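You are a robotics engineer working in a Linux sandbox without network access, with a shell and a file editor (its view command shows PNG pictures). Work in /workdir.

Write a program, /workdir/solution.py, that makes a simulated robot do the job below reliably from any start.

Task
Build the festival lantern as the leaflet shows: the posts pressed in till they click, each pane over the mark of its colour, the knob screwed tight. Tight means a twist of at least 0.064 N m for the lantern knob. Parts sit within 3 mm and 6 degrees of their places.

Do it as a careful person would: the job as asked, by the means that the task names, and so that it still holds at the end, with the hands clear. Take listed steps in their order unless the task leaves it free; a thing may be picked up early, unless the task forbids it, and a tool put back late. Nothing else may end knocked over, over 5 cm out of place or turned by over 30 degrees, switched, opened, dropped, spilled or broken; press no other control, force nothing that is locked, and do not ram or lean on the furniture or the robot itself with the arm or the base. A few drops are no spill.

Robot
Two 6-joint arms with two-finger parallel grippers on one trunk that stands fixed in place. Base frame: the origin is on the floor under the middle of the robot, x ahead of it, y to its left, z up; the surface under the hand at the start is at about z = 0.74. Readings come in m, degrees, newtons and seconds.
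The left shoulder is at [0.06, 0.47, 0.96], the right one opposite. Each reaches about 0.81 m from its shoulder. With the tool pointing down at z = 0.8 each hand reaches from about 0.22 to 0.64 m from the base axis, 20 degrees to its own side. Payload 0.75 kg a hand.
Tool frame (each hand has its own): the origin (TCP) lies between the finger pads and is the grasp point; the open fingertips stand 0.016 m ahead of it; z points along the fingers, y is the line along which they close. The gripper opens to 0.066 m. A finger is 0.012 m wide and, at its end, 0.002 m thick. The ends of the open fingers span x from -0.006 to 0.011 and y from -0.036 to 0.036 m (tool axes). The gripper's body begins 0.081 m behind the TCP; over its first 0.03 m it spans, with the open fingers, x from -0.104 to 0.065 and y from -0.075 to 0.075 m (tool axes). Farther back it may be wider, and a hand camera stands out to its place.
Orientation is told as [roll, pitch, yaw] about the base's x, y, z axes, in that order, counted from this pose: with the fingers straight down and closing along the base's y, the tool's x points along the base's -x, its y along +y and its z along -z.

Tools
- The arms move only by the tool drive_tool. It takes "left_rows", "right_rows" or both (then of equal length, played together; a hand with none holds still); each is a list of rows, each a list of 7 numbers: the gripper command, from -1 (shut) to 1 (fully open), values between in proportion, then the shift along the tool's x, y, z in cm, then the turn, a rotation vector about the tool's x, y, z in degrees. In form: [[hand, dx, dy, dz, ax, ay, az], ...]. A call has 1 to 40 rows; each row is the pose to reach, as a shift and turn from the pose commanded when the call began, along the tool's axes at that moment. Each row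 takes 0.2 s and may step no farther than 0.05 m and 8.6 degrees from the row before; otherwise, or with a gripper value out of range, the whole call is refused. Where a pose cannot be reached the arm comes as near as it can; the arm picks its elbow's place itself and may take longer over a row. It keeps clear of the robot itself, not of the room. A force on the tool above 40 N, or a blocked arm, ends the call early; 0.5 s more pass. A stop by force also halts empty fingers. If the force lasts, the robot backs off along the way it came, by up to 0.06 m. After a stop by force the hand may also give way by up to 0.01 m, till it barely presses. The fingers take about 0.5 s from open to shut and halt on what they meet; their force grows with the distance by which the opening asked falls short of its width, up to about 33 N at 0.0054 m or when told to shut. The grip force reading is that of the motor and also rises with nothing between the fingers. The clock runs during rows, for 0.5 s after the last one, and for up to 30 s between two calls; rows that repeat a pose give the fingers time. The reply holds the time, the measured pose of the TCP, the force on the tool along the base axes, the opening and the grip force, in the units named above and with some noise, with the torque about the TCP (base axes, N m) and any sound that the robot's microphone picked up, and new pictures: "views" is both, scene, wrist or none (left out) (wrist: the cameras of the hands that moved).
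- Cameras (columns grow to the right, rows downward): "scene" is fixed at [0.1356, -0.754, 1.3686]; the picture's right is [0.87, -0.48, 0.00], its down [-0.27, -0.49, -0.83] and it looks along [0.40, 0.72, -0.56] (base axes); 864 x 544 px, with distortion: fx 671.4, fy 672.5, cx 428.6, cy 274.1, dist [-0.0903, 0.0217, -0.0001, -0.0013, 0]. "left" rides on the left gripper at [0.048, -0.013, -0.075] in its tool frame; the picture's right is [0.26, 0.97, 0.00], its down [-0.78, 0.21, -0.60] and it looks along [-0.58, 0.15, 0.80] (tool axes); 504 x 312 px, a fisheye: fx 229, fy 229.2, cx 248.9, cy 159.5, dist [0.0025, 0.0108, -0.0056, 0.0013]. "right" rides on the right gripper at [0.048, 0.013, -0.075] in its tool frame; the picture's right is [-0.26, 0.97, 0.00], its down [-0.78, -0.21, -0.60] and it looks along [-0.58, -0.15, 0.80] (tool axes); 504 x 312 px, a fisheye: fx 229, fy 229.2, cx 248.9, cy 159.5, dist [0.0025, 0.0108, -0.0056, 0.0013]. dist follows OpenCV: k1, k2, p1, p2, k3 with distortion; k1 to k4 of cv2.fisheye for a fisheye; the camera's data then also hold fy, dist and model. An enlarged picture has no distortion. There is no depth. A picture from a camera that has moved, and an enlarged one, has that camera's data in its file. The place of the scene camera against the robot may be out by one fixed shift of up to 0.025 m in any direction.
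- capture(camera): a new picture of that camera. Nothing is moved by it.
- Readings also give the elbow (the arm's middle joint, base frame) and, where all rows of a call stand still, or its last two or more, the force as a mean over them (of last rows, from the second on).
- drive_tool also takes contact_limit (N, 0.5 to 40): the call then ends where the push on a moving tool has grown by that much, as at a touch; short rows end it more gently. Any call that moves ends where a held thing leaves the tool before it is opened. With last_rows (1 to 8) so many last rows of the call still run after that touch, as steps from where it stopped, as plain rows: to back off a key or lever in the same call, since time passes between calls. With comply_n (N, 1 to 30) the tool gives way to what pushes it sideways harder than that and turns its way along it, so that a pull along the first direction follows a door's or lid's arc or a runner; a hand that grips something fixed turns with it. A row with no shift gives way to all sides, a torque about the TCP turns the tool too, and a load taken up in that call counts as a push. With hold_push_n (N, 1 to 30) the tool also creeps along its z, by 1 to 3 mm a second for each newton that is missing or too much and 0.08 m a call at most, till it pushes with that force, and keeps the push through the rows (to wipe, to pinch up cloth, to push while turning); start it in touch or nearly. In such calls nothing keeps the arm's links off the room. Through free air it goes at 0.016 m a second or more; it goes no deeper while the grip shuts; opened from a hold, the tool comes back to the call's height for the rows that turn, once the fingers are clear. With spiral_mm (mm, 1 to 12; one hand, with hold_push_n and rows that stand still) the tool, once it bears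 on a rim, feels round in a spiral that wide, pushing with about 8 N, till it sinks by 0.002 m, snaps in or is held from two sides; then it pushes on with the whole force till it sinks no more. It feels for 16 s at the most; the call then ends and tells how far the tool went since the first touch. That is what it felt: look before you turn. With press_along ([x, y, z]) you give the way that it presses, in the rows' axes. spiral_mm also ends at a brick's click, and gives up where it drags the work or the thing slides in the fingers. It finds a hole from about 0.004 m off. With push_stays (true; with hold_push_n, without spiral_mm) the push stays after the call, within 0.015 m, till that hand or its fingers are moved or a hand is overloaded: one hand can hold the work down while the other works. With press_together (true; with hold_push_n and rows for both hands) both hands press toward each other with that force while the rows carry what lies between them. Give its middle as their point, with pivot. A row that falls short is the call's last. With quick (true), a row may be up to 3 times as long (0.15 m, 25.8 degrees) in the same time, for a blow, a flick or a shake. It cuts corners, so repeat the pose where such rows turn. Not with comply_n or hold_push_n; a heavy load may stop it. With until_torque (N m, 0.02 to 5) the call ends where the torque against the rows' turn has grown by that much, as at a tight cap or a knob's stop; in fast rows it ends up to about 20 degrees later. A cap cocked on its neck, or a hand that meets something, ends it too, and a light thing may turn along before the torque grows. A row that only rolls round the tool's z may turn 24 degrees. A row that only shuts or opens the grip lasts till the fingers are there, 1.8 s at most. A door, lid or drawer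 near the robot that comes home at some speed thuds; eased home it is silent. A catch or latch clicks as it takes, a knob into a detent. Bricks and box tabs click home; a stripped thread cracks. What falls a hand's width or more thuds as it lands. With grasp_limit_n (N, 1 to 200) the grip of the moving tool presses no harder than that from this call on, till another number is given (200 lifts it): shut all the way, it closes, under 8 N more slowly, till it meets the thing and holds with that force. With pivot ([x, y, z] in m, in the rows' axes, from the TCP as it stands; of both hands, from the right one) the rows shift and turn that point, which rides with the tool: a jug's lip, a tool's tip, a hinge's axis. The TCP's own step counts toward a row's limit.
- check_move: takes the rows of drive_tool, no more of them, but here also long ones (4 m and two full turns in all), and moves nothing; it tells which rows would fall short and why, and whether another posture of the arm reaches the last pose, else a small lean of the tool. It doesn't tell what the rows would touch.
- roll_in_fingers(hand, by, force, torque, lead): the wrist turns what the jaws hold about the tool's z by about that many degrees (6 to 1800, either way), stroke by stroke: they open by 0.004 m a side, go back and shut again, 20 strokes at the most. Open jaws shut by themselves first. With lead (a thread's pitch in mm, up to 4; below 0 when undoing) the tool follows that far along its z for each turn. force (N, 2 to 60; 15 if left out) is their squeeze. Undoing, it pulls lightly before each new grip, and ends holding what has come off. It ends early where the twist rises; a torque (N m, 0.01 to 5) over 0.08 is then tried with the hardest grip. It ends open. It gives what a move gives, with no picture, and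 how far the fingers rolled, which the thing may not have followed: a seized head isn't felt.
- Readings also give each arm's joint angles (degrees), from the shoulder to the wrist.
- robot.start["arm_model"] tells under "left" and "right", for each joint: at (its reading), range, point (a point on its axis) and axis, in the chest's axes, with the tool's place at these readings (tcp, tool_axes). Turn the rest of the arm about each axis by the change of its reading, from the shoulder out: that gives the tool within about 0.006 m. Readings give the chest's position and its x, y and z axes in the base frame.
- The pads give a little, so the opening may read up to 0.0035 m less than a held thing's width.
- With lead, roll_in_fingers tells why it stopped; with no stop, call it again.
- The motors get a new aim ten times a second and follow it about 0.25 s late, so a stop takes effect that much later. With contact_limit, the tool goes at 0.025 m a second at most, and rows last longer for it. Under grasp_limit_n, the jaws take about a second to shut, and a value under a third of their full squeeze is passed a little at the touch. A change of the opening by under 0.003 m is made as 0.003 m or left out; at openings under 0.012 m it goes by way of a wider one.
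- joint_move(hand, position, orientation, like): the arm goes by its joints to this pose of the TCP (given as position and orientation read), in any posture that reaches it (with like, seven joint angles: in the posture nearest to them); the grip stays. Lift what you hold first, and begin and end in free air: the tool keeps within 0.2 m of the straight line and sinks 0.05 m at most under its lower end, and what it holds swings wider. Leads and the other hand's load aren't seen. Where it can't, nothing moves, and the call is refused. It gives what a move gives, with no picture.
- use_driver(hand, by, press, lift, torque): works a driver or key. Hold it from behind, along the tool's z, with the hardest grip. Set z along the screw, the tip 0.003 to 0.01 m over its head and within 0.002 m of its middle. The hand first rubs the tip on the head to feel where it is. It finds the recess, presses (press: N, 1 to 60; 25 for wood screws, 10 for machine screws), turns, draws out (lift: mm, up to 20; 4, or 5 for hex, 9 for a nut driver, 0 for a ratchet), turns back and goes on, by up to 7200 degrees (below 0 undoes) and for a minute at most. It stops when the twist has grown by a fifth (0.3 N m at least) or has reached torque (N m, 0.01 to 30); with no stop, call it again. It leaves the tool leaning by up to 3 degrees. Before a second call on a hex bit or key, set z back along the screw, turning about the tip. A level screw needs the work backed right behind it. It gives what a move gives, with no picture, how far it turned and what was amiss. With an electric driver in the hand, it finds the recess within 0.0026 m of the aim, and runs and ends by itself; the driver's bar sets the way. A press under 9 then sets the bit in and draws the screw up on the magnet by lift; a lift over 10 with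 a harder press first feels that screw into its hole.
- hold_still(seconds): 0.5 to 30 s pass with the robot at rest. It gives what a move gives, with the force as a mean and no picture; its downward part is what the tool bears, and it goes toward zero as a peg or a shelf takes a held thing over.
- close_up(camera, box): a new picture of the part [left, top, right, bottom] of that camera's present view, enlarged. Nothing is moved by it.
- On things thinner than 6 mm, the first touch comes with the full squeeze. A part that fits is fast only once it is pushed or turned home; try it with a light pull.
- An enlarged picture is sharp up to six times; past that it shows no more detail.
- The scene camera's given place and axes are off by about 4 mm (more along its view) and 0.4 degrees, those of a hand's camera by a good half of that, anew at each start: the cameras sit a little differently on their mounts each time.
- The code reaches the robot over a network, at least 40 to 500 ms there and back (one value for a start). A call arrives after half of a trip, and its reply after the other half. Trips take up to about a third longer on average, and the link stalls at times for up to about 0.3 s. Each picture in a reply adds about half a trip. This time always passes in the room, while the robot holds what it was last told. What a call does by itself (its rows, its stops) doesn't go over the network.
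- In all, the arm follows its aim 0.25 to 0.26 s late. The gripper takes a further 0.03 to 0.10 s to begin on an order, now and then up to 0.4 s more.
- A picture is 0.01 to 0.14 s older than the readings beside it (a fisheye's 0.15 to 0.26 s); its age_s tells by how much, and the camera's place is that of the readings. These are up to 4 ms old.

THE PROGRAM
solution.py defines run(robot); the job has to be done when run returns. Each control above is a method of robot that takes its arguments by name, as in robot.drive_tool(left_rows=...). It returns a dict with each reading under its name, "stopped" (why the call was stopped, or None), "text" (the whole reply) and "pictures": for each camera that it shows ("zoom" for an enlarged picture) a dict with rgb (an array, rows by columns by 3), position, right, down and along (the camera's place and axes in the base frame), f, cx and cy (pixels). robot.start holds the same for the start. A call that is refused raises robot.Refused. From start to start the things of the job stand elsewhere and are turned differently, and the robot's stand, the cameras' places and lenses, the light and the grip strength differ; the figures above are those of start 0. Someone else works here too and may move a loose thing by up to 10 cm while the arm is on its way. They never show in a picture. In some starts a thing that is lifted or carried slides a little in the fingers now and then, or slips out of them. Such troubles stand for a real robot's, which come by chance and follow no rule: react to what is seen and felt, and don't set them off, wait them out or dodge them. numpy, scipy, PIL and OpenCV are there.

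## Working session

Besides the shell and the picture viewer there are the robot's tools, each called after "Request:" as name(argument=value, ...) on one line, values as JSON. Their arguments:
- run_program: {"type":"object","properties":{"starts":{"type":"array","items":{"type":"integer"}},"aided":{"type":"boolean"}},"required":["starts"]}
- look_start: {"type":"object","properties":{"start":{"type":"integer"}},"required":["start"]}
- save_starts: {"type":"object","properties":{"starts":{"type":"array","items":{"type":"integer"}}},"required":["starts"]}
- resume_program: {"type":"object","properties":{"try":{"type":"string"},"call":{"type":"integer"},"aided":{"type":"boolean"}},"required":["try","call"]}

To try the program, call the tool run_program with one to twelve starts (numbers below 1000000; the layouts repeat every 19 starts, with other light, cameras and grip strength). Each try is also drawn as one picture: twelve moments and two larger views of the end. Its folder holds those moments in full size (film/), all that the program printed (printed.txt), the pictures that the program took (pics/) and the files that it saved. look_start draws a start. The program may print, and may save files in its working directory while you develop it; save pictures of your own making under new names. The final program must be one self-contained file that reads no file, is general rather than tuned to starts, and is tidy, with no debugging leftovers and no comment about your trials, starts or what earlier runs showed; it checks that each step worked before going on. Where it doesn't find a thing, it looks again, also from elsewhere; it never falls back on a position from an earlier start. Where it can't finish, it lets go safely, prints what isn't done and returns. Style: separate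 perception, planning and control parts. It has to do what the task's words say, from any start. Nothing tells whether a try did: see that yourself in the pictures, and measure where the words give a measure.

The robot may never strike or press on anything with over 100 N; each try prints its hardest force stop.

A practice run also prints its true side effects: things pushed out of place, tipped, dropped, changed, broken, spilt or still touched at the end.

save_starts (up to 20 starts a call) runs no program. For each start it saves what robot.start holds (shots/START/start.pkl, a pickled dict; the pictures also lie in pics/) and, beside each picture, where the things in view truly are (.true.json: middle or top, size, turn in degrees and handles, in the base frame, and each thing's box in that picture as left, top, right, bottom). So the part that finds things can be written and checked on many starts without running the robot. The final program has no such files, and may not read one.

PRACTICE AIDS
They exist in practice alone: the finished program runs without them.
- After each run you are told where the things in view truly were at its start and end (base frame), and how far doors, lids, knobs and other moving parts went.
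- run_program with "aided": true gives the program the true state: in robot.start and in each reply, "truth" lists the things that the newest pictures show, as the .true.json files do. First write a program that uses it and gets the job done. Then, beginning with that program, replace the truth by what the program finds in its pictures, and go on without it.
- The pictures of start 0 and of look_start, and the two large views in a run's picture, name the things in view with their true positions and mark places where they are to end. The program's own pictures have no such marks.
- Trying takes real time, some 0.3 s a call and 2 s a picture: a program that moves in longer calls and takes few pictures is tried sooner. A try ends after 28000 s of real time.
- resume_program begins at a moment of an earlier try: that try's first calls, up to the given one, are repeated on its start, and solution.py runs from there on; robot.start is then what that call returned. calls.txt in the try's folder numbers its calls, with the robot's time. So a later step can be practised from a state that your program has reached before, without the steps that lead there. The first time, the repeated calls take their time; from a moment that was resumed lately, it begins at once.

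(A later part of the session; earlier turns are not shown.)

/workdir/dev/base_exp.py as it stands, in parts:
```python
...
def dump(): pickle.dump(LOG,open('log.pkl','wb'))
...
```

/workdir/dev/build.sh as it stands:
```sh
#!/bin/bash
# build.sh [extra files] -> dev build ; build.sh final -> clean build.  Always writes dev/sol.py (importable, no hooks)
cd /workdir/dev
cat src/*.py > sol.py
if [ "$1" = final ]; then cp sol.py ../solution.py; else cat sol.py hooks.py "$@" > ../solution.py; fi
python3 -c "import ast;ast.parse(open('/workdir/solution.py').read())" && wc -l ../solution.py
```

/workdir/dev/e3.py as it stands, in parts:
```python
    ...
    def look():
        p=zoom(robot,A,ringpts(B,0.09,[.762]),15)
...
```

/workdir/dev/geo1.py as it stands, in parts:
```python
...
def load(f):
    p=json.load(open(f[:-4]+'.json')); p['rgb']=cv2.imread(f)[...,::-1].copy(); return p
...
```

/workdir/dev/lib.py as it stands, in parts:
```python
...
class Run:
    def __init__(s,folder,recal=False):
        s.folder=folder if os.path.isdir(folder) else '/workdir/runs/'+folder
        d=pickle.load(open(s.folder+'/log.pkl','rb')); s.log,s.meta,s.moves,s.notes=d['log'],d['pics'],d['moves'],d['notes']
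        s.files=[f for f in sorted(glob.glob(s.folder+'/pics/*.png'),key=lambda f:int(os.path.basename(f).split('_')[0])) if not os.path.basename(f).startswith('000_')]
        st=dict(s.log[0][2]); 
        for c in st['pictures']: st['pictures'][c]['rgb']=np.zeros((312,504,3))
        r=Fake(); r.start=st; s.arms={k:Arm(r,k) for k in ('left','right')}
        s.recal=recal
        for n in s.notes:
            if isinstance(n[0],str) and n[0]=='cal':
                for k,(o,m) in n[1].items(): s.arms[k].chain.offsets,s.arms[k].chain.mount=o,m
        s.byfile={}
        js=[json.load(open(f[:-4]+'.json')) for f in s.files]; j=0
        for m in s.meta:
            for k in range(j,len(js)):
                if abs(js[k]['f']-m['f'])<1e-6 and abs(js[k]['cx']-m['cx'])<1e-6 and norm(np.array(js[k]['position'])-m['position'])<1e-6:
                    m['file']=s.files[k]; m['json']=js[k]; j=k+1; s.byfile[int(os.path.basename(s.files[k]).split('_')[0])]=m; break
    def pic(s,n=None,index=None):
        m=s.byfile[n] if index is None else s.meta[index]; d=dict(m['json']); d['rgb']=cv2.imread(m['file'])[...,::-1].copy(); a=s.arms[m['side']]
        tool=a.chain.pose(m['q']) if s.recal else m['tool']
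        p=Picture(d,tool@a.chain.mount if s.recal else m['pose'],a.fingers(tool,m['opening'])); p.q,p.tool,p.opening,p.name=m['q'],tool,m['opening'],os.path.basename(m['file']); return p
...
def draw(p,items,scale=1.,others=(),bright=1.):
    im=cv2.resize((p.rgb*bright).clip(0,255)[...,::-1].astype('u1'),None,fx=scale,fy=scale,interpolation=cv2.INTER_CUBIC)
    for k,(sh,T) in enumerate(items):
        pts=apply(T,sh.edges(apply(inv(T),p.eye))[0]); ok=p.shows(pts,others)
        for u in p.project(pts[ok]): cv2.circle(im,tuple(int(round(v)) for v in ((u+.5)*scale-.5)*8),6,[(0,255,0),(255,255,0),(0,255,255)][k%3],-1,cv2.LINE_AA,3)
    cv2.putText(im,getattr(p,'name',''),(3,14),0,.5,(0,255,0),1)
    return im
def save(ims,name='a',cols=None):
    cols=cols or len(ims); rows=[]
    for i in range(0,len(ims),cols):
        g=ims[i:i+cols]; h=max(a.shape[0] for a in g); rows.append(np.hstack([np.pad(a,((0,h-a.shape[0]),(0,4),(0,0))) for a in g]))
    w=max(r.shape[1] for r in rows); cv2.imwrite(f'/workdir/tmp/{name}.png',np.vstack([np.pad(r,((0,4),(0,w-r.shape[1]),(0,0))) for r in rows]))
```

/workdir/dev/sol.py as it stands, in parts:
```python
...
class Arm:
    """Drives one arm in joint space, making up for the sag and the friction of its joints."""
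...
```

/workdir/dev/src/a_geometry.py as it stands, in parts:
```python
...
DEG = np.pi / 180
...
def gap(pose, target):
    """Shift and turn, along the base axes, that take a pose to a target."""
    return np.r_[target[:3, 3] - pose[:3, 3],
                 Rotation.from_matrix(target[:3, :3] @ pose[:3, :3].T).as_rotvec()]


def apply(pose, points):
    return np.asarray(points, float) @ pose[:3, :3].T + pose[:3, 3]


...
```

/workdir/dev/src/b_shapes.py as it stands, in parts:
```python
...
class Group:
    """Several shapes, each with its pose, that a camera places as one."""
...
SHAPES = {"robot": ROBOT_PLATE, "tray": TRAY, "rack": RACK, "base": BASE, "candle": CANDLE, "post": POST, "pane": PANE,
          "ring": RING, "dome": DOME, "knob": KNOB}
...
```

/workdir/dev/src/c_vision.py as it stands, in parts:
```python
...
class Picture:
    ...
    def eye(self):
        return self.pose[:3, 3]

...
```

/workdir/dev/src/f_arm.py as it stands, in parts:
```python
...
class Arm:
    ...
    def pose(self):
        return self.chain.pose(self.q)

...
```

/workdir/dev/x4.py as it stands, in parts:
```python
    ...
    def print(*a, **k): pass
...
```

```bash
cd /workdir/dev && cat > hooks.py <<'E'


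# ---------------------------------------------------------------- development hooks
import pickle, time, traceback, sys, types, io, base64, zlib
np.set_printoptions(suppress=True, precision=1, linewidth=200)
LOG = []; PICS = []; MOVES = []; NOTES = []; FITS = []; CKPT = {}; TRACE = []; DEPTH = [0]; CALL0 = [0]; EVENTS = []
def ncall(): return CALL0[0] + len(LOG) - 1
def tr(*a):
    TRACE.append('%4d %5.0f ' % (ncall(), ROBOT.t) + ' ' * DEPTH[0] + ' '.join(str(x) for x in a))
def mmdeg(g): return np.r_[g[:3] * 1e3, g[3:] / DEG]
def _strip(r):
    r = dict(r); r['pictures'] = {c: {k: v for k, v in p.items() if k != 'rgb'} for c, p in r.get('pictures', {}).items()}; return r
class Rec:
    def __init__(s, robot):
        s.r = robot; s.start = robot.start; s.Refused = robot.Refused; s.real = {}; s.t = robot.start.get('t', 0); s.truth = robot.start.get('truth')
        LOG.append(('start', {}, _strip(robot.start)))
    def __getattr__(s, name):
        f = getattr(s.r, name)
        def g(**k):
            t0 = time.time()
            try: r = f(**k)
            except s.Refused as e:
                tr('REFUSED', name, e); raise
            s.real[name] = s.real.get(name, 0) + time.time() - t0
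            LOG.append((name, k, _strip(r))); s.t = r.get('t', s.t); s.truth = r.get('truth', s.truth)
            odd = {a: b for a, b in r.items() if not a.startswith(('left_', 'right_', 'chest', 'text', 'truth', 'pictures', 'arm_model', 'mean force')) and a != 't' and b is not None and name not in ('capture', 'close_up')}
            if odd: tr('!', name, str(odd)[:400])
            return r
        return g
_as_picture = Arm.as_picture
def _as_picture2(self, data):
    p = _as_picture(self, data); p.index = len(PICS); p.call = ncall(); p.tool = self.pose
    PICS.append(dict(side=self.side, pose=p.pose, tool=p.tool, q=p.q, opening=self.opening, call=ncall(), f=data['f'], cx=data['cx'], cy=data['cy'], position=np.array(data['position'])))
    return p
Arm.as_picture = _as_picture2
_creep = Arm.creep
def _creep2(self, path, *a, **k):
    q0 = self.q.copy(); lag = self.lag.copy(); aim0 = self.aim.copy(); r = _creep(self, path, *a, **k)
    MOVES.append(dict(side=self.side, q0=q0, aim0=aim0, path=np.array(path), q=self.q.copy(), aim=self.aim.copy(), lag=lag, stopped=r, call=ncall(), k=k, a=a))
    tr('creep', len(path), 'miss', mmdeg(gap(self.chain.pose(path[-1]), self.pose)), 'F', np.array(self.reply[self.side + '_force']), 'op %.1f' % (self.opening * 1e3))
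    return r
Arm.creep = _creep2
_fit_pose = fit_pose
def fit_pose(pictures, shape, expected, covariance, others=(), keep=3):
    f = _fit_pose(pictures, shape, expected, covariance, others, keep)
    names = {id(v): k for k, v in SHAPES.items()}
    members = [(names.get(id(s)), T) for s, T in getattr(shape, 'members', [(shape, np.eye(4))])]
    FITS.append(dict(index=[p.index for p in pictures], call=pictures[0].call, members=members, expected=expected, cov=covariance, others=[(names.get(id(s)), T) for s, T in others], pose=f.pose, share=f.share, count=f.count))
    tr('fit#%d' % (len(FITS) - 1), members[0][0], 'pic', pictures[0].call, 'share %.2f n %.0f' % (f.share, f.count), mmdeg(gap(expected, f.pose)), 'at', f.pose[:3, 3] * 1e3)
    return f
def _show(x):
    if isinstance(x, Thing): return x.kind
    if isinstance(x, Arm): return x.side
    if isinstance(x, (str, bool, np.bool_)): return str(x)
    if isinstance(x, float): return '%.4f' % x
    return ''
def _wrap(cls, name, after=None):
    f = getattr(cls, name, None)
    if f is None: return
    def g(self, *a, **k):
        if after is None: tr('>', name, *[s for s in map(_show, a) if s])
        DEPTH[0] += 1; n = len(LOG)
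        try: r = f(self, *a, **k)
        except Trouble as e:
            if not getattr(e, 'told', 0): e.told = 1; tr('RAISE', type(e).__name__, e); EVENTS.append('%d:%s' % (ncall(), e))
            raise
        finally: DEPTH[0] -= 1
        if after: tr(name, after(self, r, len(LOG) - n, *a))
        elif _show(r): tr('<', name, _show(r))
        return r
    setattr(cls, name, g)
for _n in [n for n, v in vars(Job).items() if callable(v) and not n.startswith('_') and n not in ('height', 'emptiest', 'work', 'find_lantern', 'measure_held', 'release')]: _wrap(Job, _n)
for _n in ('search', 'calibrate', 'read_colours', 'park', 'recognise'): _wrap(Lookout, _n)
_wrap(Arm, 'settle', lambda s, r, n, *a: 'miss %.2f calls %d wl %.2f q %s' % (r * 1e3, n, s.wrist_lag / DEG, (s.q / DEG).round()))
_wrap(Arm, 'sink', lambda s, r, n, tip, goal: '%s F %s' % ((apply(s.pose, tip) - goal) * 1e3, np.array(s.reply[s.side + '_force'])))
_wrap(Arm, 'press', lambda s, r, n, *a: '%s calls %d' % (r, n))
_wrap(Arm, 'move_fingers', lambda s, r, n, *a: 'op %.1f f %.0f' % (s.opening * 1e3, s.reply[s.side + '_grasp_force']))
_wrap(Job, 'height', lambda s, r, n, *a: '%.1f' % (r * 1e3))
_wrap(Lookout, 'go', lambda s, r, n, arm, q: '%s %s' % (arm.pose[:3, 3] * 1e3, (q / DEG).round()))
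class _P(pickle.Pickler):
    def persistent_id(self, o):
        if isinstance(o, Rec): return 'robot'
        if isinstance(o, Shape): return 'shape ' + next(k for k, v in SHAPES.items() if v is o)
        if isinstance(o, Picture): return 'none'
        if isinstance(o, type) and o.__module__ == Job.__module__: return 'class ' + o.__name__
class _U(pickle.Unpickler):
    def persistent_load(self, s):
        w = s.split(); return ROBOT if s == 'robot' else None if s == 'none' else SHAPES[w[1]] if w[0] == 'shape' else globals()[w[1]]
def checkpoint(job, name):
    for a in job.arms.values(): a.reply = _strip(a.reply)
    b = io.BytesIO(); _P(b).dump(job); CKPT[ncall()] = b.getvalue(); tr('CKPT', name)
class _Steps(list):
    def pop(self, i):
        r = list.pop(self, i); JOB.steps = list(self); checkpoint(JOB, r[0]); JOB.steps = self; return r
_init = Job.__init__
def _init2(self, robot):
    globals()['JOB'] = self
    if 'RESUME' in globals():
        CALL0[0] = RESUME[0]; old = _U(io.BytesIO(zlib.decompress(base64.b64decode(RESUME[1])))).load(); self.__dict__.update(old.__dict__)
        self.look.table_pictures = []
    else: _init(self, robot)
    if 'prepare' in globals(): prepare(self)
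    self.steps = _Steps(self.steps)
Job.__init__ = _init2
_run = run
def run(robot):
    robot = Rec(robot); t0 = time.time(); globals()['ROBOT'] = robot
    try:
        (globals().get('experiment') or _run)(robot)
    except Exception:
        print(traceback.format_exc()[-500:]); tr(traceback.format_exc())
    finally:
        if 'JOB' in globals(): NOTES.append(('cal', {s: (a.chain.offsets, a.chain.mount) for s, a in JOB.arms.items()})); print('left to do', len(JOB.steps), EVENTS[:8])
        pickle.dump(dict(log=LOG, pics=PICS, moves=MOVES, notes=NOTES, fits=FITS, ckpt=CKPT), open('log.pkl', 'wb')); open('trace.txt', 'w').write('\n'.join(TRACE) + '\n')
        print('real %.0f s' % (time.time() - t0), 'pics', len(PICS), 'cpu %.0f' % time.process_time())
E
cat > resume.sh <<'E'
#!/bin/bash
# resume.sh RUN CALL [extra files] : dev build that resumes from a checkpoint
cd /workdir/dev; python3 - "$1" "$2" <<'P'
import pickle,sys,zlib,base64
d=pickle.load(open('/workdir/runs/%s/log.pkl'%sys.argv[1],'rb'))['ckpt']; c=int(sys.argv[2])
open('/workdir/tmp/resume.py','w').write('\nRESUME = (%d, %r)\n'%(c,base64.b64encode(zlib.compress(d[c]))))
P
shift; shift; ./build.sh /workdir/tmp/resume.py "$@"
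E
chmod +x resume.sh
cat > fits.py <<'E'
# fits.py RUN n1 n2 ... : overlays of fits -> tmp/a.png
from lib import *
r=Run(sys.argv[1]); ims=[]
for n in sys.argv[2:]:
    raw=n.endswith('r'); f=r.fits[int(n.rstrip('r'))]; p=r.pic(index=f['index'][0]); p.name+=' #%s %.2f'%(n,f['share'])
    ims.append(draw(p,[] if raw else [(Group([(SHAPES[k],T) for k,T in f['members']]),f['pose'])],1.2 if len(sys.argv)<6 else .9 if len(sys.argv)<11 else .72,[(SHAPES[k],T) for k,T in f['others'] if k],1.15))
save(ims,cols=min(len(ims),4 if len(ims)<9 else 5))
E
sed -i "s/s.log,s.meta,s.moves,s.notes=d\['log'\],d\['pics'\],d\['moves'\],d\['notes'\]/s.log,s.meta,s.moves,s.notes,s.fits=d['log'],d['pics'],d['moves'],d['notes'],d.get('fits')/" lib.py
python3 - <<'E'
s=open('/workdir/dev/lib.py').read()
s=s.replace("st=dict(s.log[0][2]); ","st=dict(s.log[0][2])\n        if 'arm_model' not in st or 'left' not in st['pictures'] or 'right' not in st['pictures']: st=pickle.load(open('/workdir/shots/%d/start.pkl'%(int(s.folder.split('start')[-1].split('_')[0])%19),'rb'))")
open('/workdir/dev/lib.py','w').write(s)
E
./build.sh
```

```text
1920 ../solution.py
```

Request:
run_program(starts=[1,13], aided=true)

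```text
start 1: the program ran to its end; ended at 270 s after 148 calls; force stops 0; side effects: lantern candle is still touched; picture: runs/012_start1/film.png
truly, at the start (base frame, m): lantern base middle [0.367, 0.059, 0.751], turned 34.0 degrees; electric candle middle [0.48, -0.152, 0.773], turned 18.0 degrees; pink lantern pane middle [0.398, 0.374, 0.796], turned -84.0 degrees; orange lantern pane middle [0.261, 0.36, 0.796], turned -84.0 degrees; teal lantern pane middle [0.444, 0.378, 0.796], turned -84.0 degrees; pink lantern pane middle [0.49, 0.383, 0.796], turned -84.0 degrees; orange lantern pane middle [0.352, 0.369, 0.796], turned -84.0 degrees; teal lantern pane middle [0.307, 0.364, 0.796], turned -84.0 degrees; lantern crown ring middle [0.312, -0.24, 0.757], turned -90.0 degrees; lantern dome middle [0.457, -0.282, 0.777], turned 27.0 degrees; lantern post middle [0.273, 0.241, 0.81], turned -84.0 degrees; lantern post middle [0.318, 0.245, 0.81], turned -84.0 degrees; lantern post middle [0.364, 0.25, 0.81], turned -84.0 degrees; lantern post middle [0.41, 0.254, 0.81], turned -84.0 degrees; lantern post middle [0.456, 0.259, 0.81], turned -84.0 degrees; lantern post middle [0.501, 0.263, 0.81], turned -84.0 degrees
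truly, at the end (base frame, m): lantern base middle [0.319, -0.015, 0.751], turned 26.0 degrees; electric candle middle [0.319, -0.012, 0.815], turned 45.0 degrees; pink lantern pane middle [0.398, 0.374, 0.796], turned -84.0 degrees; orange lantern pane middle [0.261, 0.36, 0.796], turned -84.0 degrees; teal lantern pane middle [0.444, 0.378, 0.796], turned -84.0 degrees; pink lantern pane middle [0.49, 0.383, 0.796], turned -84.0 degrees; orange lantern pane middle [0.352, 0.369, 0.796], turned -84.0 degrees; teal lantern pane middle [0.307, 0.364, 0.796], turned -84.0 degrees; lantern crown ring middle [0.312, -0.24, 0.757], turned -90.0 degrees; lantern dome middle [0.457, -0.282, 0.777], turned 27.0 degrees; lantern post middle [0.273, 0.241, 0.81], turned -84.0 degrees; lantern post middle [0.318, 0.245, 0.81], turned -84.0 degrees; lantern post middle [0.364, 0.25, 0.81], turned -84.0 degrees; lantern post middle [0.41, 0.254, 0.81], turned -84.0 degrees; lantern post middle [0.456, 0.259, 0.81], turned -84.0 degrees; lantern post middle [0.501, 0.263, 0.81], turned -84.0 degrees
~~^^
  File "solution.py", line 1868, in g
    try: r = f(self, *a, **k)
             ~^^^^^^^^^^^^^^^
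  File "solution.py", line 1770, in set_candle
    self.mount("right", self.candle, shift(z=-RECESS))
    ~~~~~~~~~~^^^^^^^^^^^^^^^^^^^^^^^^^^^^^^^^^^^^^^^^
  File "solution.py", line 1868, in g
    try: r = f(self, *a, **k)
             ~^^^^^^^^^^^^^^^
  File "solution.py", line 1755, in mount
    raise Trouble(f"the {thing.kind} does not go in")
<run_path>.Trouble: the candle does not go in

left to do 17 ['148:the candle does not go in']
real 608 s pics 59 cpu 42

start 13: the program ran to its end; ended at 339 s after 178 calls; force stops 0; side effects: lantern candle is still touched; picture: runs/012_start13/film.png
truly, at the start (base frame, m): lantern base middle [0.363, -0.008, 0.751], turned 40.0 degrees; electric candle middle [0.583, -0.184, 0.769], turned -52.0 degrees; pink lantern pane middle [0.463, 0.306, 0.796], turned -88.0 degrees; orange lantern pane middle [0.326, 0.3, 0.796], turned -88.0 degrees; teal lantern pane middle [0.509, 0.307, 0.796], turned -88.0 degrees; pink lantern pane middle [0.555, 0.309, 0.796], turned -88.0 degrees; orange lantern pane middle [0.417, 0.304, 0.796], turned -88.0 degrees; teal lantern pane middle [0.372, 0.302, 0.796], turned -88.0 degrees; lantern crown ring middle [0.362, -0.29, 0.757], turned -90.0 degrees; lantern dome middle [0.506, -0.304, 0.776], turned 168.0 degrees; lantern post middle [0.33, 0.18, 0.81], turned -88.0 degrees; lantern post middle [0.376, 0.182, 0.81], turned -88.0 degrees; lantern post middle [0.422, 0.184, 0.81], turned -88.0 degrees; lantern post middle [0.468, 0.186, 0.81], turned -88.0 degrees; lantern post middle [0.514, 0.187, 0.81], turned -88.0 degrees; lantern post middle [0.56, 0.189, 0.81], turned -88.0 degrees
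truly, at the end (base frame, m): lantern base middle [0.322, -0.013, 0.751], turned 28.0 degrees; electric candle middle [0.322, -0.013, 0.814], turned -2.0 degrees; pink lantern pane middle [0.463, 0.306, 0.796], turned -88.0 degrees; orange lantern pane middle [0.326, 0.3, 0.796], turned -88.0 degrees; teal lantern pane middle [0.509, 0.307, 0.796], turned -88.0 degrees; pink lantern pane middle [0.555, 0.309, 0.796], turned -88.0 degrees; orange lantern pane middle [0.417, 0.304, 0.796], turned -88.0 degrees; teal lantern pane middle [0.372, 0.302, 0.796], turned -88.0 degrees; lantern crown ring middle [0.362, -0.29, 0.757], turned -90.0 degrees; lantern dome middle [0.506, -0.304, 0.776], turned 168.0 degrees; lantern post middle [0.33, 0.18, 0.81], turned -88.0 degrees; lantern post middle [0.376, 0.182, 0.81], turned -88.0 degrees; lantern post middle [0.422, 0.184, 0.81], turned -88.0 degrees; lantern post middle [0.468, 0.186, 0.81], turned -88.0 degrees; lantern post middle [0.514, 0.187, 0.81], turned -88.0 degrees; lantern post middle [0.56, 0.189, 0.81], turned -88.0 degrees
~~^^
  File "solution.py", line 1868, in g
    try: r = f(self, *a, **k)
             ~^^^^^^^^^^^^^^^
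  File "solution.py", line 1770, in set_candle
    self.mount("right", self.candle, shift(z=-RECESS))
    ~~~~~~~~~~^^^^^^^^^^^^^^^^^^^^^^^^^^^^^^^^^^^^^^^^
  File "solution.py", line 1868, in g
    try: r = f(self, *a, **k)
             ~^^^^^^^^^^^^^^^
  File "solution.py", line 1755, in mount
    raise Trouble(f"the {thing.kind} does not go in")
<run_path>.Trouble: the candle does not go in

left to do 17 ['178:the candle does not go in']
real 733 s pics 66 cpu 45
```

```bash
cd /workdir && cut -c1-170 runs/012_start1/trace.txt | grep -v "^ \|^Trace" | head -5; grep -v "^  File\|^    " runs/012_start1/trace.txt | cut -c1-175 | head -190
```

```text
<run_path>.Trouble: the candle does not go in

   0     0 > survey
   2     2  > park left
   3     5    ! drive_tool {"left joints allow a turn about the tool's z of": [170.0, -170.0]}
   3     5   go [ 358.7  519.2 1044.5] [ -9. -10. 105.   0.  85.   1.]
   4     5  fit#0 base pic 4 share 0.90 n 234 [-1.   1.1 -1.5 -2.3 -0.5 -0.4] at [368.   49.1 760.5]
   4     5  > calibrate right base
   5    10    ! drive_tool {"right joints allow a turn about the tool's z of": [170.0, -170.0]}
   5    10   go [320.7 -33.5 941.7] [59. 25. 78.  0. 68. -0.]
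   6    10   fit#1 base pic 6 share 0.91 n 259 [-0.2  2.2 -4.4 -2.9 -0.6  0.3] at [365.8  47.2 757.6]
   7    10   fit#2 base pic 7 share 0.96 n 269 [-0.   1.   0.7  0.2 -0.2  0. ] at [365.8  48.2 758.3]
   8    14    ! drive_tool {"right joints allow a turn about the tool's z of": [150.0, -190.0]}
   8    14   go [205.2 -12.2 975.3] [ 82.  31.  65. -25.  95.  21.]
   9    14   fit#3 base pic 9 share 0.89 n 257 [-1.4  0.1 -0.4 -0.2  0.1 -0.8] at [361.6  66.1 761.6]
  10    14   fit#4 base pic 10 share 0.96 n 274 [-0.3  1.3  0.   0.2  0.1  0.2] at [361.3  67.4 761.7]
  11    20    ! drive_tool {"right joints allow a turn about the tool's z of": [200.0, -150.0]}
  11    20   go [283.9 -99.5 945.2] [ 61.   0. 120. -13.  27. -26.]
  13    20   fit#5 base pic 13 share 0.95 n 255 [ 1.4 -1.2 -1.4 -0.1 -0.1 -0. ] at [363.4  63.  760.9]
  14    25    ! drive_tool {"right joints allow a turn about the tool's z of": [110.0, -230.0]}
  14    25   go [338.1 -18.6 955.3] [50. 24. 82. 24. 58. 61.]
  16    25   fit#6 base pic 16 share 0.97 n 301 [ 1.6 -0.3  0.1 -0.2  0.   0.1] at [365.9  65.6 761.8]
  16    25  > park right
  17    31    ! drive_tool {"right joints allow a turn about the tool's z of": [170.0, -170.0]}
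  17    31   go [ 359.  -518.5 1042.2] [ -9. -10. 105.  -2.  87.  -0.]
  17    31  > calibrate left base
  18    35    ! drive_tool {"left joints allow a turn about the tool's z of": [170.0, -170.0]}
  18    35   go [304.7 143.6 949.5] [ 53.   7. 104.   0.  59.  -0.]
  19    35   fit#7 base pic 19 share 0.78 n 220 [-3.   3.1  6.3 -0.6 -2.5  2.9] at [372.   48.1 768.3]
  20    35   fit#8 base pic 20 share 0.91 n 255 [ 0.6  0.2  0.7  0.3 -0.4  0.1] at [372.7  48.4 769. ]
  21    40    ! drive_tool {"left joints allow a turn about the tool's z of": [200.0, -140.0]}
  21    40   go [201.1 121.5 973.9] [ 81.  13.  94. -25.  84.  31.]
  22    40   fit#9 base pic 22 share 0.79 n 226 [-0.1 -1.3 -1.7  0.1  0.4 -1.1] at [362.9  61.7 760.3]
  23    40   fit#10 base pic 23 share 0.93 n 266 [ 0.8  0.2  1.  -0.2 -0.2 -0.1] at [363.7  61.8 761.3]
  24    46    ! drive_tool {"left joints allow a turn about the tool's z of": [150.0, -200.0]}
  24    46   go [266.8 214.9 946.5] [ 56. -18. 139. -14.  23. -24.]
  26    46   fit#11 base pic 26 share 0.88 n 238 [ 0.9  2.1 -2.5  0.2  0.   0.1] at [364.5  66.9 759.6]
  27    53    ! drive_tool {"left joints allow a turn about the tool's z of": [230.0, -120.0]}
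  27    53   go [331.2 143.7 954.2] [ 42.   7. 108.  27.  49.  54.]
  29    53   fit#12 base pic 29 share 0.88 n 274 [-2.4  1.8 -1.5  0.3  0.1  0.1] at [363.1  65.  759.7]
  29    53  > search left
  30    58    ! drive_tool {"left joints allow a turn about the tool's z of": [170.0, -170.0]}
  30    58   go [ 332.8  278.5 1036.2] [36. -4. 98. -2. 84.  0.]
  31    58   > recognise left rack
  31    58    fit#13 rack pic 31 share 0.52 n 595 [ 2.3 -0.  -1.  -0.   0.3  0.4] at [266.3 243.  739. ]
  31    58    fit#14 rack pic 31 share 0.49 n 607 [ 3.   1.4 -0.5 -0.   0.5  0.6] at [312.  247.4 739.5]
  31    58    fit#15 rack pic 31 share 0.42 n 525 [ 2.   1.8 -1.  -0.7  0.2 -0.6] at [356.  253.8 739. ]
  32    58    fit#16 rack pic 32 share 0.62 n 713 [ 0.9 -0.2 -0.5  0.2 -0.2  0.2] at [267.2 242.7 738.5]
  32    58   < recognise True
  32    58  > read_colours left rack
  34    72    ! drive_tool {"left joints allow a turn about the tool's z of": [170.0, -170.0]}
  34    72   go [ 241.5  408.  1014.7] [ 21. -42. 135.  -2.  70.   0.]
  35    72  > park left
  36    74    ! drive_tool {"left joints allow a turn about the tool's z of": [170.0, -170.0]}
  36    74   go [ 358.2  517.9 1044.3] [ -8.  -9. 104.  -2.  84.   1.]
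  36    74  > search right
  37    77    ! drive_tool {"right joints allow a turn about the tool's z of": [170.0, -170.0]}
  37    77   go [ 246.6 -332.6 1043.9] [ 37. -23. 117.  -2.  89.  -0.]
  38    77   > recognise right tray
  38    77    fit#17 tray pic 38 share 0.89 n 105 [ 0.9 -1.1 -1.  -0.5 -0.3  0.8] at [ 363.9 -238.1  739. ]
  38    77    fit#18 tray pic 38 share 0.62 n 70 [-1.6 -2.3  0.   0.1 -0.1  0.8] at [ 343.4 -218.3  740. ]
  38    77    fit#19 tray pic 38 share 0.60 n 72 [-1.2 -1.4 -0.9 -0.5  0.   0.8] at [ 340.8 -238.4  739.1]
  39    77    fit#20 tray pic 39 share 0.86 n 97 [ 3.7  2.2 -1.5  0.4  0.7  0.1] at [ 367.6 -235.9  737.6]
  39    77   < recognise True
  39    77   > recognise right ring
  39    77    fit#21 ring pic 38 share 0.55 n 155 [ 2.8  1.6 -1.6 -0.5  0.5 -1.2] at [ 311.8 -238.4  750.4]
  40    77    fit#22 ring pic 40 share 0.85 n 237 [ 1.1  1.3 -1.2  0.5 -0.6  0.2] at [ 312.9 -237.   749.2]
  40    77   < recognise True
  40    77   > recognise right dome
  40    77    fit#23 dome pic 38 share 0.76 n 130 [ 0.6  1.5 -1.7 -0.6  0.5  0. ] at [ 459.6 -277.5  741.3]
  40    77    fit#24 dome pic 38 share 0.30 n 53 [ 0.5 -2.8  0.1  0.2 -0.1 -0. ] at [ 441.5 -290.8  743.1]
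  40    77    fit#25 dome pic 38 share 0.32 n 48 [-1.2 -0.3 -0.6  0.2  0.   0. ] at [646.8 -36.3 742.4]
  41    77    fit#26 dome pic 41 share 0.71 n 121 [ 0.6  1.  -1.1 -0.2  0.4 -0. ] at [ 460.2 -276.5  740.3]
  41    77   < recognise True
  41    77   > recognise right candle
  41    77    fit#27 candle pic 38 share 0.91 n 86 [-1.8 -0.3  0.2 -0.   0.   0. ] at [ 478.2 -147.3  742.2]
  41    77    fit#28 candle pic 38 share 0.35 n 34 [ 0.4  0.1  0.2  0.   0.1 -0. ] at [582.4  39.1 742.2]
  42    77    fit#29 candle pic 42 share 0.85 n 80 [ 0.3  0.4  1.3 -0.2  0.2 -0. ] at [ 478.5 -146.9  743.5]
  42    77   < recognise True
  42    77   > recognise right knob
  42    77    fit#30 knob pic 38 share 0.71 n 53 [-0.4 -0.9 -0.5 -0.1 -0.1 -0. ] at [ 344.6 -375.9  741.5]
  43    77    fit#31 knob pic 43 share 0.83 n 61 [ 0.4  0.7  0.7  0.   0.5 -0. ] at [ 345.  -375.2  742.2]
  43    77   < recognise True
  43    77 CKPT looking over the table
  43    77 > fetch_base
  43    77  > haul 0.0560 0.0660
  43    77   > park right
  44    86     ! drive_tool {"right joints allow a turn about the tool's z of": [170.0, -170.0]}
  44    86    go [ 356.6 -520.1 1044.1] [ -9. -10. 104.  -2.  87.   0.]
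  44    86   > grasp left base 0.0660 0.0400
  45    92     ! drive_tool {"left joints allow a turn about the tool's z of": [200.0, -150.0]}
  45    92    go [390.4 103.  817.4] [50. 39. 81. -2. 58. 24.]
  46    92    fit#32 base pic 46 share 0.93 n 214 [ 0.2 -0.8  0.9  0.  -0.   0. ] at [366.   61.4 761.2]
  47    94    ! drive_tool {"left joints allow a turn about the tool's z of": [200.0, -150.0]}
  47    94    creep 4 miss [ 1.2 -0.  -0.1 -0.  -0.3 -0.1] F [-1.7  3.1  1.5] op 65.9
  48    95    ! drive_tool {"left joints allow a turn about the tool's z of": [200.0, -150.0]}
  48    95    creep 3 miss [-0.4 -0.3  0.2  0.1 -0.2 -0. ] F [ 0.3 -1.1  0.3] op 65.9
  49    96     ! drive_tool {"left joints allow a turn about the tool's z of": [200.0, -150.0]}
  50    98     ! drive_tool {"left joints allow a turn about the tool's z of": [200.0, -150.0]}
  50    98    settle miss 1.11 calls 2 wl -0.20 q [50. 42. 82. -3. 54. 24.]
  51   100     ! drive_tool {"left joints allow a turn about the tool's z of": [200.0, -150.0]}
  51   100    sink [0.6 0.1 2.2] F [ 0.5 -0.4  0.9]
  52   101     ! drive_tool {"left joints allow a turn about the tool's z of": [200.0, -150.0]}
  52   101    move_fingers op 56.6 f 33
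  53   105   ! drive_tool {"left joints allow a turn about the tool's z of": [200.0, -150.0]}
  53   105   creep 16 miss [7.9 4.  1.1 0.2 0.1 0.8] F [-1.4  4.8  3.6] op 56.6
  54   106   ! drive_tool {"left joints allow a turn about the tool's z of": [200.0, -150.0]}
  55   107    ! drive_tool {"left joints allow a turn about the tool's z of": [200.0, -150.0]}
  55   107   move_fingers op 65.9 f 0
  56   109   ! drive_tool {"left joints allow a turn about the tool's z of": [200.0, -150.0]}
  56   109   creep 6 miss [-0.5  1.  -3.   0.4  0.2 -0.1] F [ 0.5 -1.3 -2.4] op 65.9
  57   109   fit#33 base pic 57 share 0.93 n 213 [ 0.1  0.3  0.2  0.  -0.   0.6] at [323.6  -8.9 761.4]
  57   109  > haul 0.0560 0.0660
  57   109   > park left
  58   116     ! drive_tool {"left joints allow a turn about the tool's z of": [170.0, -170.0]}
  58   116    go [ 358.9  520.1 1041.7] [ -8.  -9. 104.  -2.  84.   1.]
  58   116   > grasp right base 0.0660 0.0400
  59   121     ! drive_tool {"right joints allow a turn about the tool's z of": [200.0, -150.0]}
  59   121    go [273.1  -5.5 813.4] [ 65.  42.  74.  -2.  65. -25.]
  60   121    fit#34 base pic 60 share 0.97 n 234 [-0.5  1.6 -0.4  0.   0.1  0. ] at [323.2  -7.3 761. ]
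  61   123    ! drive_tool {"right joints allow a turn about the tool's z of": [200.0, -150.0]}
  61   123    creep 3 miss [-0.6  0.2  0.1  0.1 -0.1 -0.3] F [-2.3 -4.6  0.9] op 65.9
  62   125    ! drive_tool {"right joints allow a turn about the tool's z of": [200.0, -150.0]}
  62   125    creep 4 miss [0.2 0.1 0.2 0.2 0.1 0.1] F [0.4 0.3 0.7] op 65.9
  63   126     ! drive_tool {"right joints allow a turn about the tool's z of": [200.0, -150.0]}
  63   126    settle miss 0.86 calls 1 wl -0.16 q [ 65.  45.  75.  -2.  61. -25.]
  64   128     ! drive_tool {"right joints allow a turn about the tool's z of": [200.0, -150.0]}
  64   128    sink [-0.3 -0.6  0.5] F [ 0.4 -1.3  1.5]
  65   130     ! drive_tool {"right joints allow a turn about the tool's z of": [200.0, -150.0]}
  65   130    move_fingers op 56.6 f 34
  66   131   ! drive_tool {"right joints allow a turn about the tool's z of": [190.0, -150.0]}
  66   131   creep 3 miss [ 4.2 -1.1  0.6  0.1 -0.3 -0.5] F [ 1.2  2.5 -4. ] op 56.6
  67   132   ! drive_tool {"right joints allow a turn about the tool's z of": [190.0, -150.0]}
  68   133    ! drive_tool {"right joints allow a turn about the tool's z of": [190.0, -150.0]}
  68   133   move_fingers op 65.9 f 0
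  69   135   ! drive_tool {"right joints allow a turn about the tool's z of": [190.0, -150.0]}
  69   135   creep 6 miss [ 0.1 -0.2 -2.2 -0.2  0.1  0. ] F [-0.1  0.4 -2.1] op 65.9
  70   135   fit#35 base pic 70 share 0.97 n 233 [-0.7 -0.9 -0.3  0.   0.1 -0.8] at [318.  -12.8 760.7]
  70   135  > park right
  71   141    ! drive_tool {"right joints allow a turn about the tool's z of": [170.0, -170.0]}
  71   141   go [ 355.9 -520.3 1041.8] [ -9. -10. 104.  -2.  87.   0.]
  71   141  > calibrate left base
  72   146    ! drive_tool {"left joints allow a turn about the tool's z of": [170.0, -170.0]}
  72   146   go [277.1  63.6 933.4] [64. 18. 92. -2. 58.  0.]
  74   146   fit#36 base pic 74 share 0.87 n 253 [ 0.1 -1.3  0.6 -0.2 -0.1 -0. ] at [318.2 -14.1 761.3]
  75   150    ! drive_tool {"left joints allow a turn about the tool's z of": [200.0, -140.0]}
  75   150   go [162.9  65.8 976. ] [ 88.  20.  84. -25.  86.  28.]
  77   150   fit#37 base pic 77 share 0.91 n 264 [ 0.1  0.1  0.6 -0.2  0.1  0. ] at [318.7 -14.4 760.6]
  78   155    ! drive_tool {"left joints allow a turn about the tool's z of": [160.0, -190.0]}
  78   155   go [257.7 115.6 911.3] [ 65.   0. 128. -20.  16. -18.]
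  80   155   fit#38 base pic 80 share 0.88 n 233 [ 0.6  0.4  0.7  0.  -0.1  0. ] at [319.2 -14.  760.6]
  81   163    ! drive_tool {"left joints allow a turn about the tool's z of": [230.0, -120.0]}
  81   163   go [306.1  52.6 908.6] [52. 20. 98. 29. 45. 54.]
  83   163   fit#39 base pic 83 share 0.93 n 286 [ 0.1 -0.2 -0.3  0.1 -0.1  0. ] at [318.9 -14.5 759.4]
  83   163  > park left
  84   169    ! drive_tool {"left joints allow a turn about the tool's z of": [170.0, -170.0]}
  84   169   go [ 357.8  517.6 1043. ] [ -8. -10. 104.  -2.  83.   1.]
  84   169  > calibrate right base
  85   174    ! drive_tool {"right joints allow a turn about the tool's z of": [170.0, -170.0]}
  85   174   go [277.  -90.6 931.5] [61. 14. 98. -2. 60. -0.]
  87   174   fit#40 base pic 87 share 0.98 n 286 [-0.7  0.9  0.2 -0.   0.1 -0. ] at [317.9 -13.5 760.2]
  88   178    ! drive_tool {"right joints allow a turn about the tool's z of": [140.0, -200.0]}
  88   178   go [159.5 -93.7 975.8] [ 87.  15.  90. -25.  88.  29.]
  90   178   fit#41 base pic 90 share 0.97 n 279 [ 0.   0.5 -0.7 -0.1  0.2  0.1] at [318.  -13.9 759.1]
  91   182    ! drive_tool {"right joints allow a turn about the tool's z of": [180.0, -170.0]}
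  91   182   go [ 269.8 -106.1  883.1] [ 63.   6. 128. -30.  14.  -7.]
  93   182   fit#42 base pic 93 share 0.95 n 245 [ 0.1  0.1  0.2 -0.1 -0.  -0.1] at [318.  -13.9 760.1]
  94   190    ! drive_tool {"right joints allow a turn about the tool's z of": [310.0, -30.0]}
  94   190   go [ 377.  -135.5  840.6] [  34.   25.  109.   50.   40. -141.]
  96   190   fit#43 base pic 96 share 0.81 n 181 [-1.   0.8  0.2 -0.1 -0.  -0.2] at [316.8 -13.2 760.2]
  97   201    ! drive_tool {"right joints allow a turn about the tool's z of": [120.0, -220.0]}
  97   201   go [304.9 -82.1 897.3] [ 49.  16. 105.  30.  47.  50.]
  99   201   fit#44 base pic 99 share 0.97 n 289 [-0.9  0.4 -0.1 -0.2 -0.1 -0.2] at [316.7 -13.3 759.9]
  99   201 CKPT drawing the base near
  99   201 > set_candle
  99   201  > mount right candle
  99   201   > take right candle
  99   201    > grasp right candle 0.0620 0.0470
 100   206      ! drive_tool {"right joints allow a turn about the tool's z of": [180.0, -170.0]}
 100   206     go [ 477.2 -146.7  838.5] [38. 35. 85. -1. 48. -4.]
 101   206     fit#45 candle pic 101 share 0.89 n 79 [ 1.7 -0.5  0.8 -0.1  0.1  0. ] at [ 480.2 -147.4  744.3]
 102   207     ! drive_tool {"right joints allow a turn about the tool's z of": [180.0, -170.0]}
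 102   207     creep 3 miss [-0.7  0.3 -0.1 -0.  -0.1 -0.1] F [-2.9 -2.1  1.6] op 62.0
 103   209     ! drive_tool {"right joints allow a turn about the tool's z of": [180.0, -170.0]}
 103   209     creep 4 miss [-0.1 -0.6 -1.3  0.   0.2 -0. ] F [1.1 0.7 1.3] op 62.0
 104   210      ! drive_tool {"right joints allow a turn about the tool's z of": [180.0, -170.0]}
 105   211      ! drive_tool {"right joints allow a turn about the tool's z of": [180.0, -170.0]}
 105   211     settle miss 0.31 calls 2 wl -0.19 q [37. 39. 85. -1. 42. -4.]
 106   213      ! drive_tool {"right joints allow a turn about the tool's z of": [180.0, -170.0]}
 106   213     sink [1.5 0.1 1. ] F [ 0.4 -0.8  1.6]
 107   215      ! drive_tool {"right joints allow a turn about the tool's z of": [180.0, -170.0]}
 107   215     move_fingers op 36.3 f 33
```

```bash
cd /workdir && sed -i "s/and a != 't' and b is not None/and a != 't' and 'allow a turn' not in a and b is not None/" dev/hooks.py && cat > dev/tr.sh <<'E'
#!/bin/bash
# tr.sh RUN FROM TO : part of a trace
awk -v a=${2:-0} -v b=${3:-99999} '$1+0>=a && $1+0<=b && $1 ~ /^[0-9]+$/' /workdir/runs/$1/trace.txt | grep -v "allow a turn" | sed -E 's/^ *([0-9]+) +[0-9]+ +/\1 /; s/ +/ /g; s/\[ /[/g; s/\. / /g; s/\.\]/]/g' | cut -c1-${W:-200}
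E
chmod +x dev/tr.sh; dev/tr.sh 012_start1 108 135; dev/tr.sh 012_start13 125 160; head -8 runs/012_start1/calls.txt; tail -3 runs/012_start1/calls.txt | cut -c1-200
```

```text
108 creep 6 miss [0.7 0.7 0 -0.2 0.2 0.1] F [-0.3 0.4 -2.1] op 36.3
108 > line_up right candle
109 fit#46 candle pic 109 share 0.89 n 67 [-0.1 -0.4 -0.5 0.2 -0.2 -0.3] at [480.5 -147.8 768.6]
110 go [317 -11.7 836 ] [60 34 86 0 47 -9]
111 fit#47 base pic 111 share 0.98 n 192 [0.4 0.1 0.3 -0 -0 -0 ] at [317.6 -13.2 760.8]
112 fit#48 candle pic 112 share 0.87 n 65 [-0.1 -0.3 0.7 -0.3 -0.1 0.1] at [317 -12.1 793.6]
113 creep 3 miss [-0.6 -0.8 -1.3 -0.4 -0.1 0.2] F [-0.1 1.2 1 ] op 36.3
114 creep 5 miss [0.9 0.6 -0.4 0.2 -0 0.2] F [-0.3 1.2 0.3] op 36.3
114 > lower right candle
114 > enter right candle
118 settle miss 0.65 calls 4 wl -0.22 q [60 37 87 1 43 -10]
119 sink [-0.2 -0.8 1.1] F [-0.5 -0.5 1.4]
120 creep 5 miss [0.1 0 4.7 -0 -0.3 0.2] F [-2.3 -5.4 7.4] op 36.3
122 press False calls 2
122 height 3.6
122 < lower False
122 height 3.6
123 creep 7 miss [0.2 0.3 0.2 -0.3 -0.1 0.3] F [0.3 -0.5 -2.7] op 36.3
123 > line_up right candle
124 fit#49 candle pic 124 share 0.87 n 65 [-0 -0 -0 -0.1 -0 -0 ] at [318.2 -12.6 786.3]
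125 go [317 -10.9 826.2] [60 34 86 1 47 -10]
126 fit#50 base pic 126 share 0.98 n 176 [-0.2 -0 -0.2 0 -0 -0 ] at [317.5 -13.3 760.7]
127 fit#51 candle pic 127 share 0.87 n 66 [0 0 0 0 -0 -0.1] at [316.7 -12 783.6]
128 creep 1 miss [-1.5 0.8 -1.2 -0.3 0.3 0 ] F [-0.4 0.3 0.8] op 36.3
129 creep 5 miss [0.3 -0.7 0 -0.1 0.2 -0.1] F [0.6 1.4 0.3] op 36.3
129 > lower right candle
129 > enter right candle
131 settle miss 0.14 calls 2 wl -0.31 q [60 37 87 1 43 -10]
132 sink [-0 -0.1 2.2] F [0.3 -1 1.1]
133 creep 6 miss [1.3 1.7 5 0.6 -0.4 -0.2] F [-0.9 -3.3 5 ] op 36.3
135 press False calls 2
135 height 3.8
135 < lower False
135 height 3.8
125 fit#51 base pic 125 share 0.73 n 152 [-0.5 0.2 -0.2 0.1 -0.3 -0.2] at [321.9 -15.5 762.1]
126 go [312.4 -80.5 892.2] [48 17 105 33 43 51]
128 fit#52 base pic 128 share 0.87 n 261 [-0.1 0.3 0.2 -0 -0 -0.1] at [322.2 -15.4 762.4]
128 CKPT drawing the base near
128 > set_candle
128 > mount right candle
128 > take right candle
128 > grasp right candle 0.0620 0.0470
129 go [581.4 -187.7 839.1] [30 46 63 -3 55 11]
130 fit#53 candle pic 130 share 0.90 n 81 [1.1 -0.9 -1.7 -0.1 0.2 -0 ] at [582 -189.3 741.3]
131 creep 4 miss [0.2 0.4 -1.9 0.1 0.1 -0.2] F [-4.8 -2.9 1 ] op 62.1
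132 creep 4 miss [2 -0.7 0.7 -0 -0.2 0 ] F [1.7 1.4 1.6] op 62.1
133 settle miss 0.37 calls 1 wl -0.20 q [30 50 64 -3 50 11]
134 sink [0 -0.9 0.3] F [-3.8 -2.1 0.9]
135 move_fingers op 36.3 f 33
136 creep 6 miss [-1.8 -1.5 -4.1 -0.2 0.3 -0.1] F [0.6 0.5 -3.3] op 36.3
136 > line_up right candle
137 fit#54 candle pic 137 share 0.88 n 66 [-0.6 0.1 -0.7 0.2 0.1 0 ] at [579.2 -191.2 761.6]
138 go [321.1 -15.4 829.3] [60 34 87 2 44 -9]
139 fit#55 base pic 139 share 0.95 n 183 [0.4 0.1 0.1 0 0 -0 ] at [322.6 -15.6 762.3]
140 fit#56 candle pic 140 share 0.90 n 68 [-0.2 -0.3 0.9 -0.2 -0.1 -0.2] at [320.6 -16 786.9]
141 creep 1 miss [-0.2 1.4 1.3 0.1 -0.2 0 ] F [0.6 1 0.8] op 36.3
142 creep 6 miss [0.2 -0.6 0.1 0.1 -0.1 0 ] F [0.2 0.7 1.6] op 36.3
142 > lower right candle
142 > enter right candle
148 settle miss 0.21 calls 6 wl -0.45 q [60 36 88 3 40 -11]
149 sink [-0.5 -0.2 1.5] F [1.3 0.5 1.5]
150 creep 5 miss [-0.2 0.6 4.6 0.3 -0.2 0.1] F [-2 -3.3 6.3] op 36.3
152 press False calls 2
152 height 3.5
152 < lower False
152 height 3.5
153 creep 7 miss [0.3 -0.4 -1.4 -0.2 -0.1 0.2] F [-0.3 0.5 -3.1] op 36.3
153 > line_up right candle
154 fit#57 candle pic 154 share 0.89 n 67 [-0.1 -0.3 -0 -0.6 0.2 -0.5] at [323.3 -15.4 785.8]
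155 go [322.1 -13.7 828.6] [60 34 87 3 43 -11]
156 fit#58 base pic 156 share 0.95 n 189 [-0.6 -0.8 -0.2 0 -0 0.1] at [322 -16.3 762.1]
157 fit#59 candle pic 157 share 0.89 n 66 [0 0 -0 0.1 -0 -0.6] at [321.7 -14.1 786 ]
158 creep 1 miss [0.7 -0.3 -1.4 -0.1 0.3 -0 ] F [-0.4 -0.1 -0.1] op 36.3
159 creep 5 miss [-0.5 0.5 -0.1 0 0 0.4] F [-0.2 0.2 1.8] op 36.3
159 > lower right candle
159 > enter right candle
160 settle miss 0.54 calls 1 wl -0.43 q [59 36 88 4 40 -12]
1 0.9 s joint_move
2 1.8 s joint_move
3 4.8 s drive_tool
4 4.9 s capture
5 9.7 s drive_tool
6 9.8 s capture
7 11.5 s close_up
8 14.3 s drive_tool
146 266.5 s drive_tool
147 267.6 s drive_tool
148 269.8 s drive_tool
```

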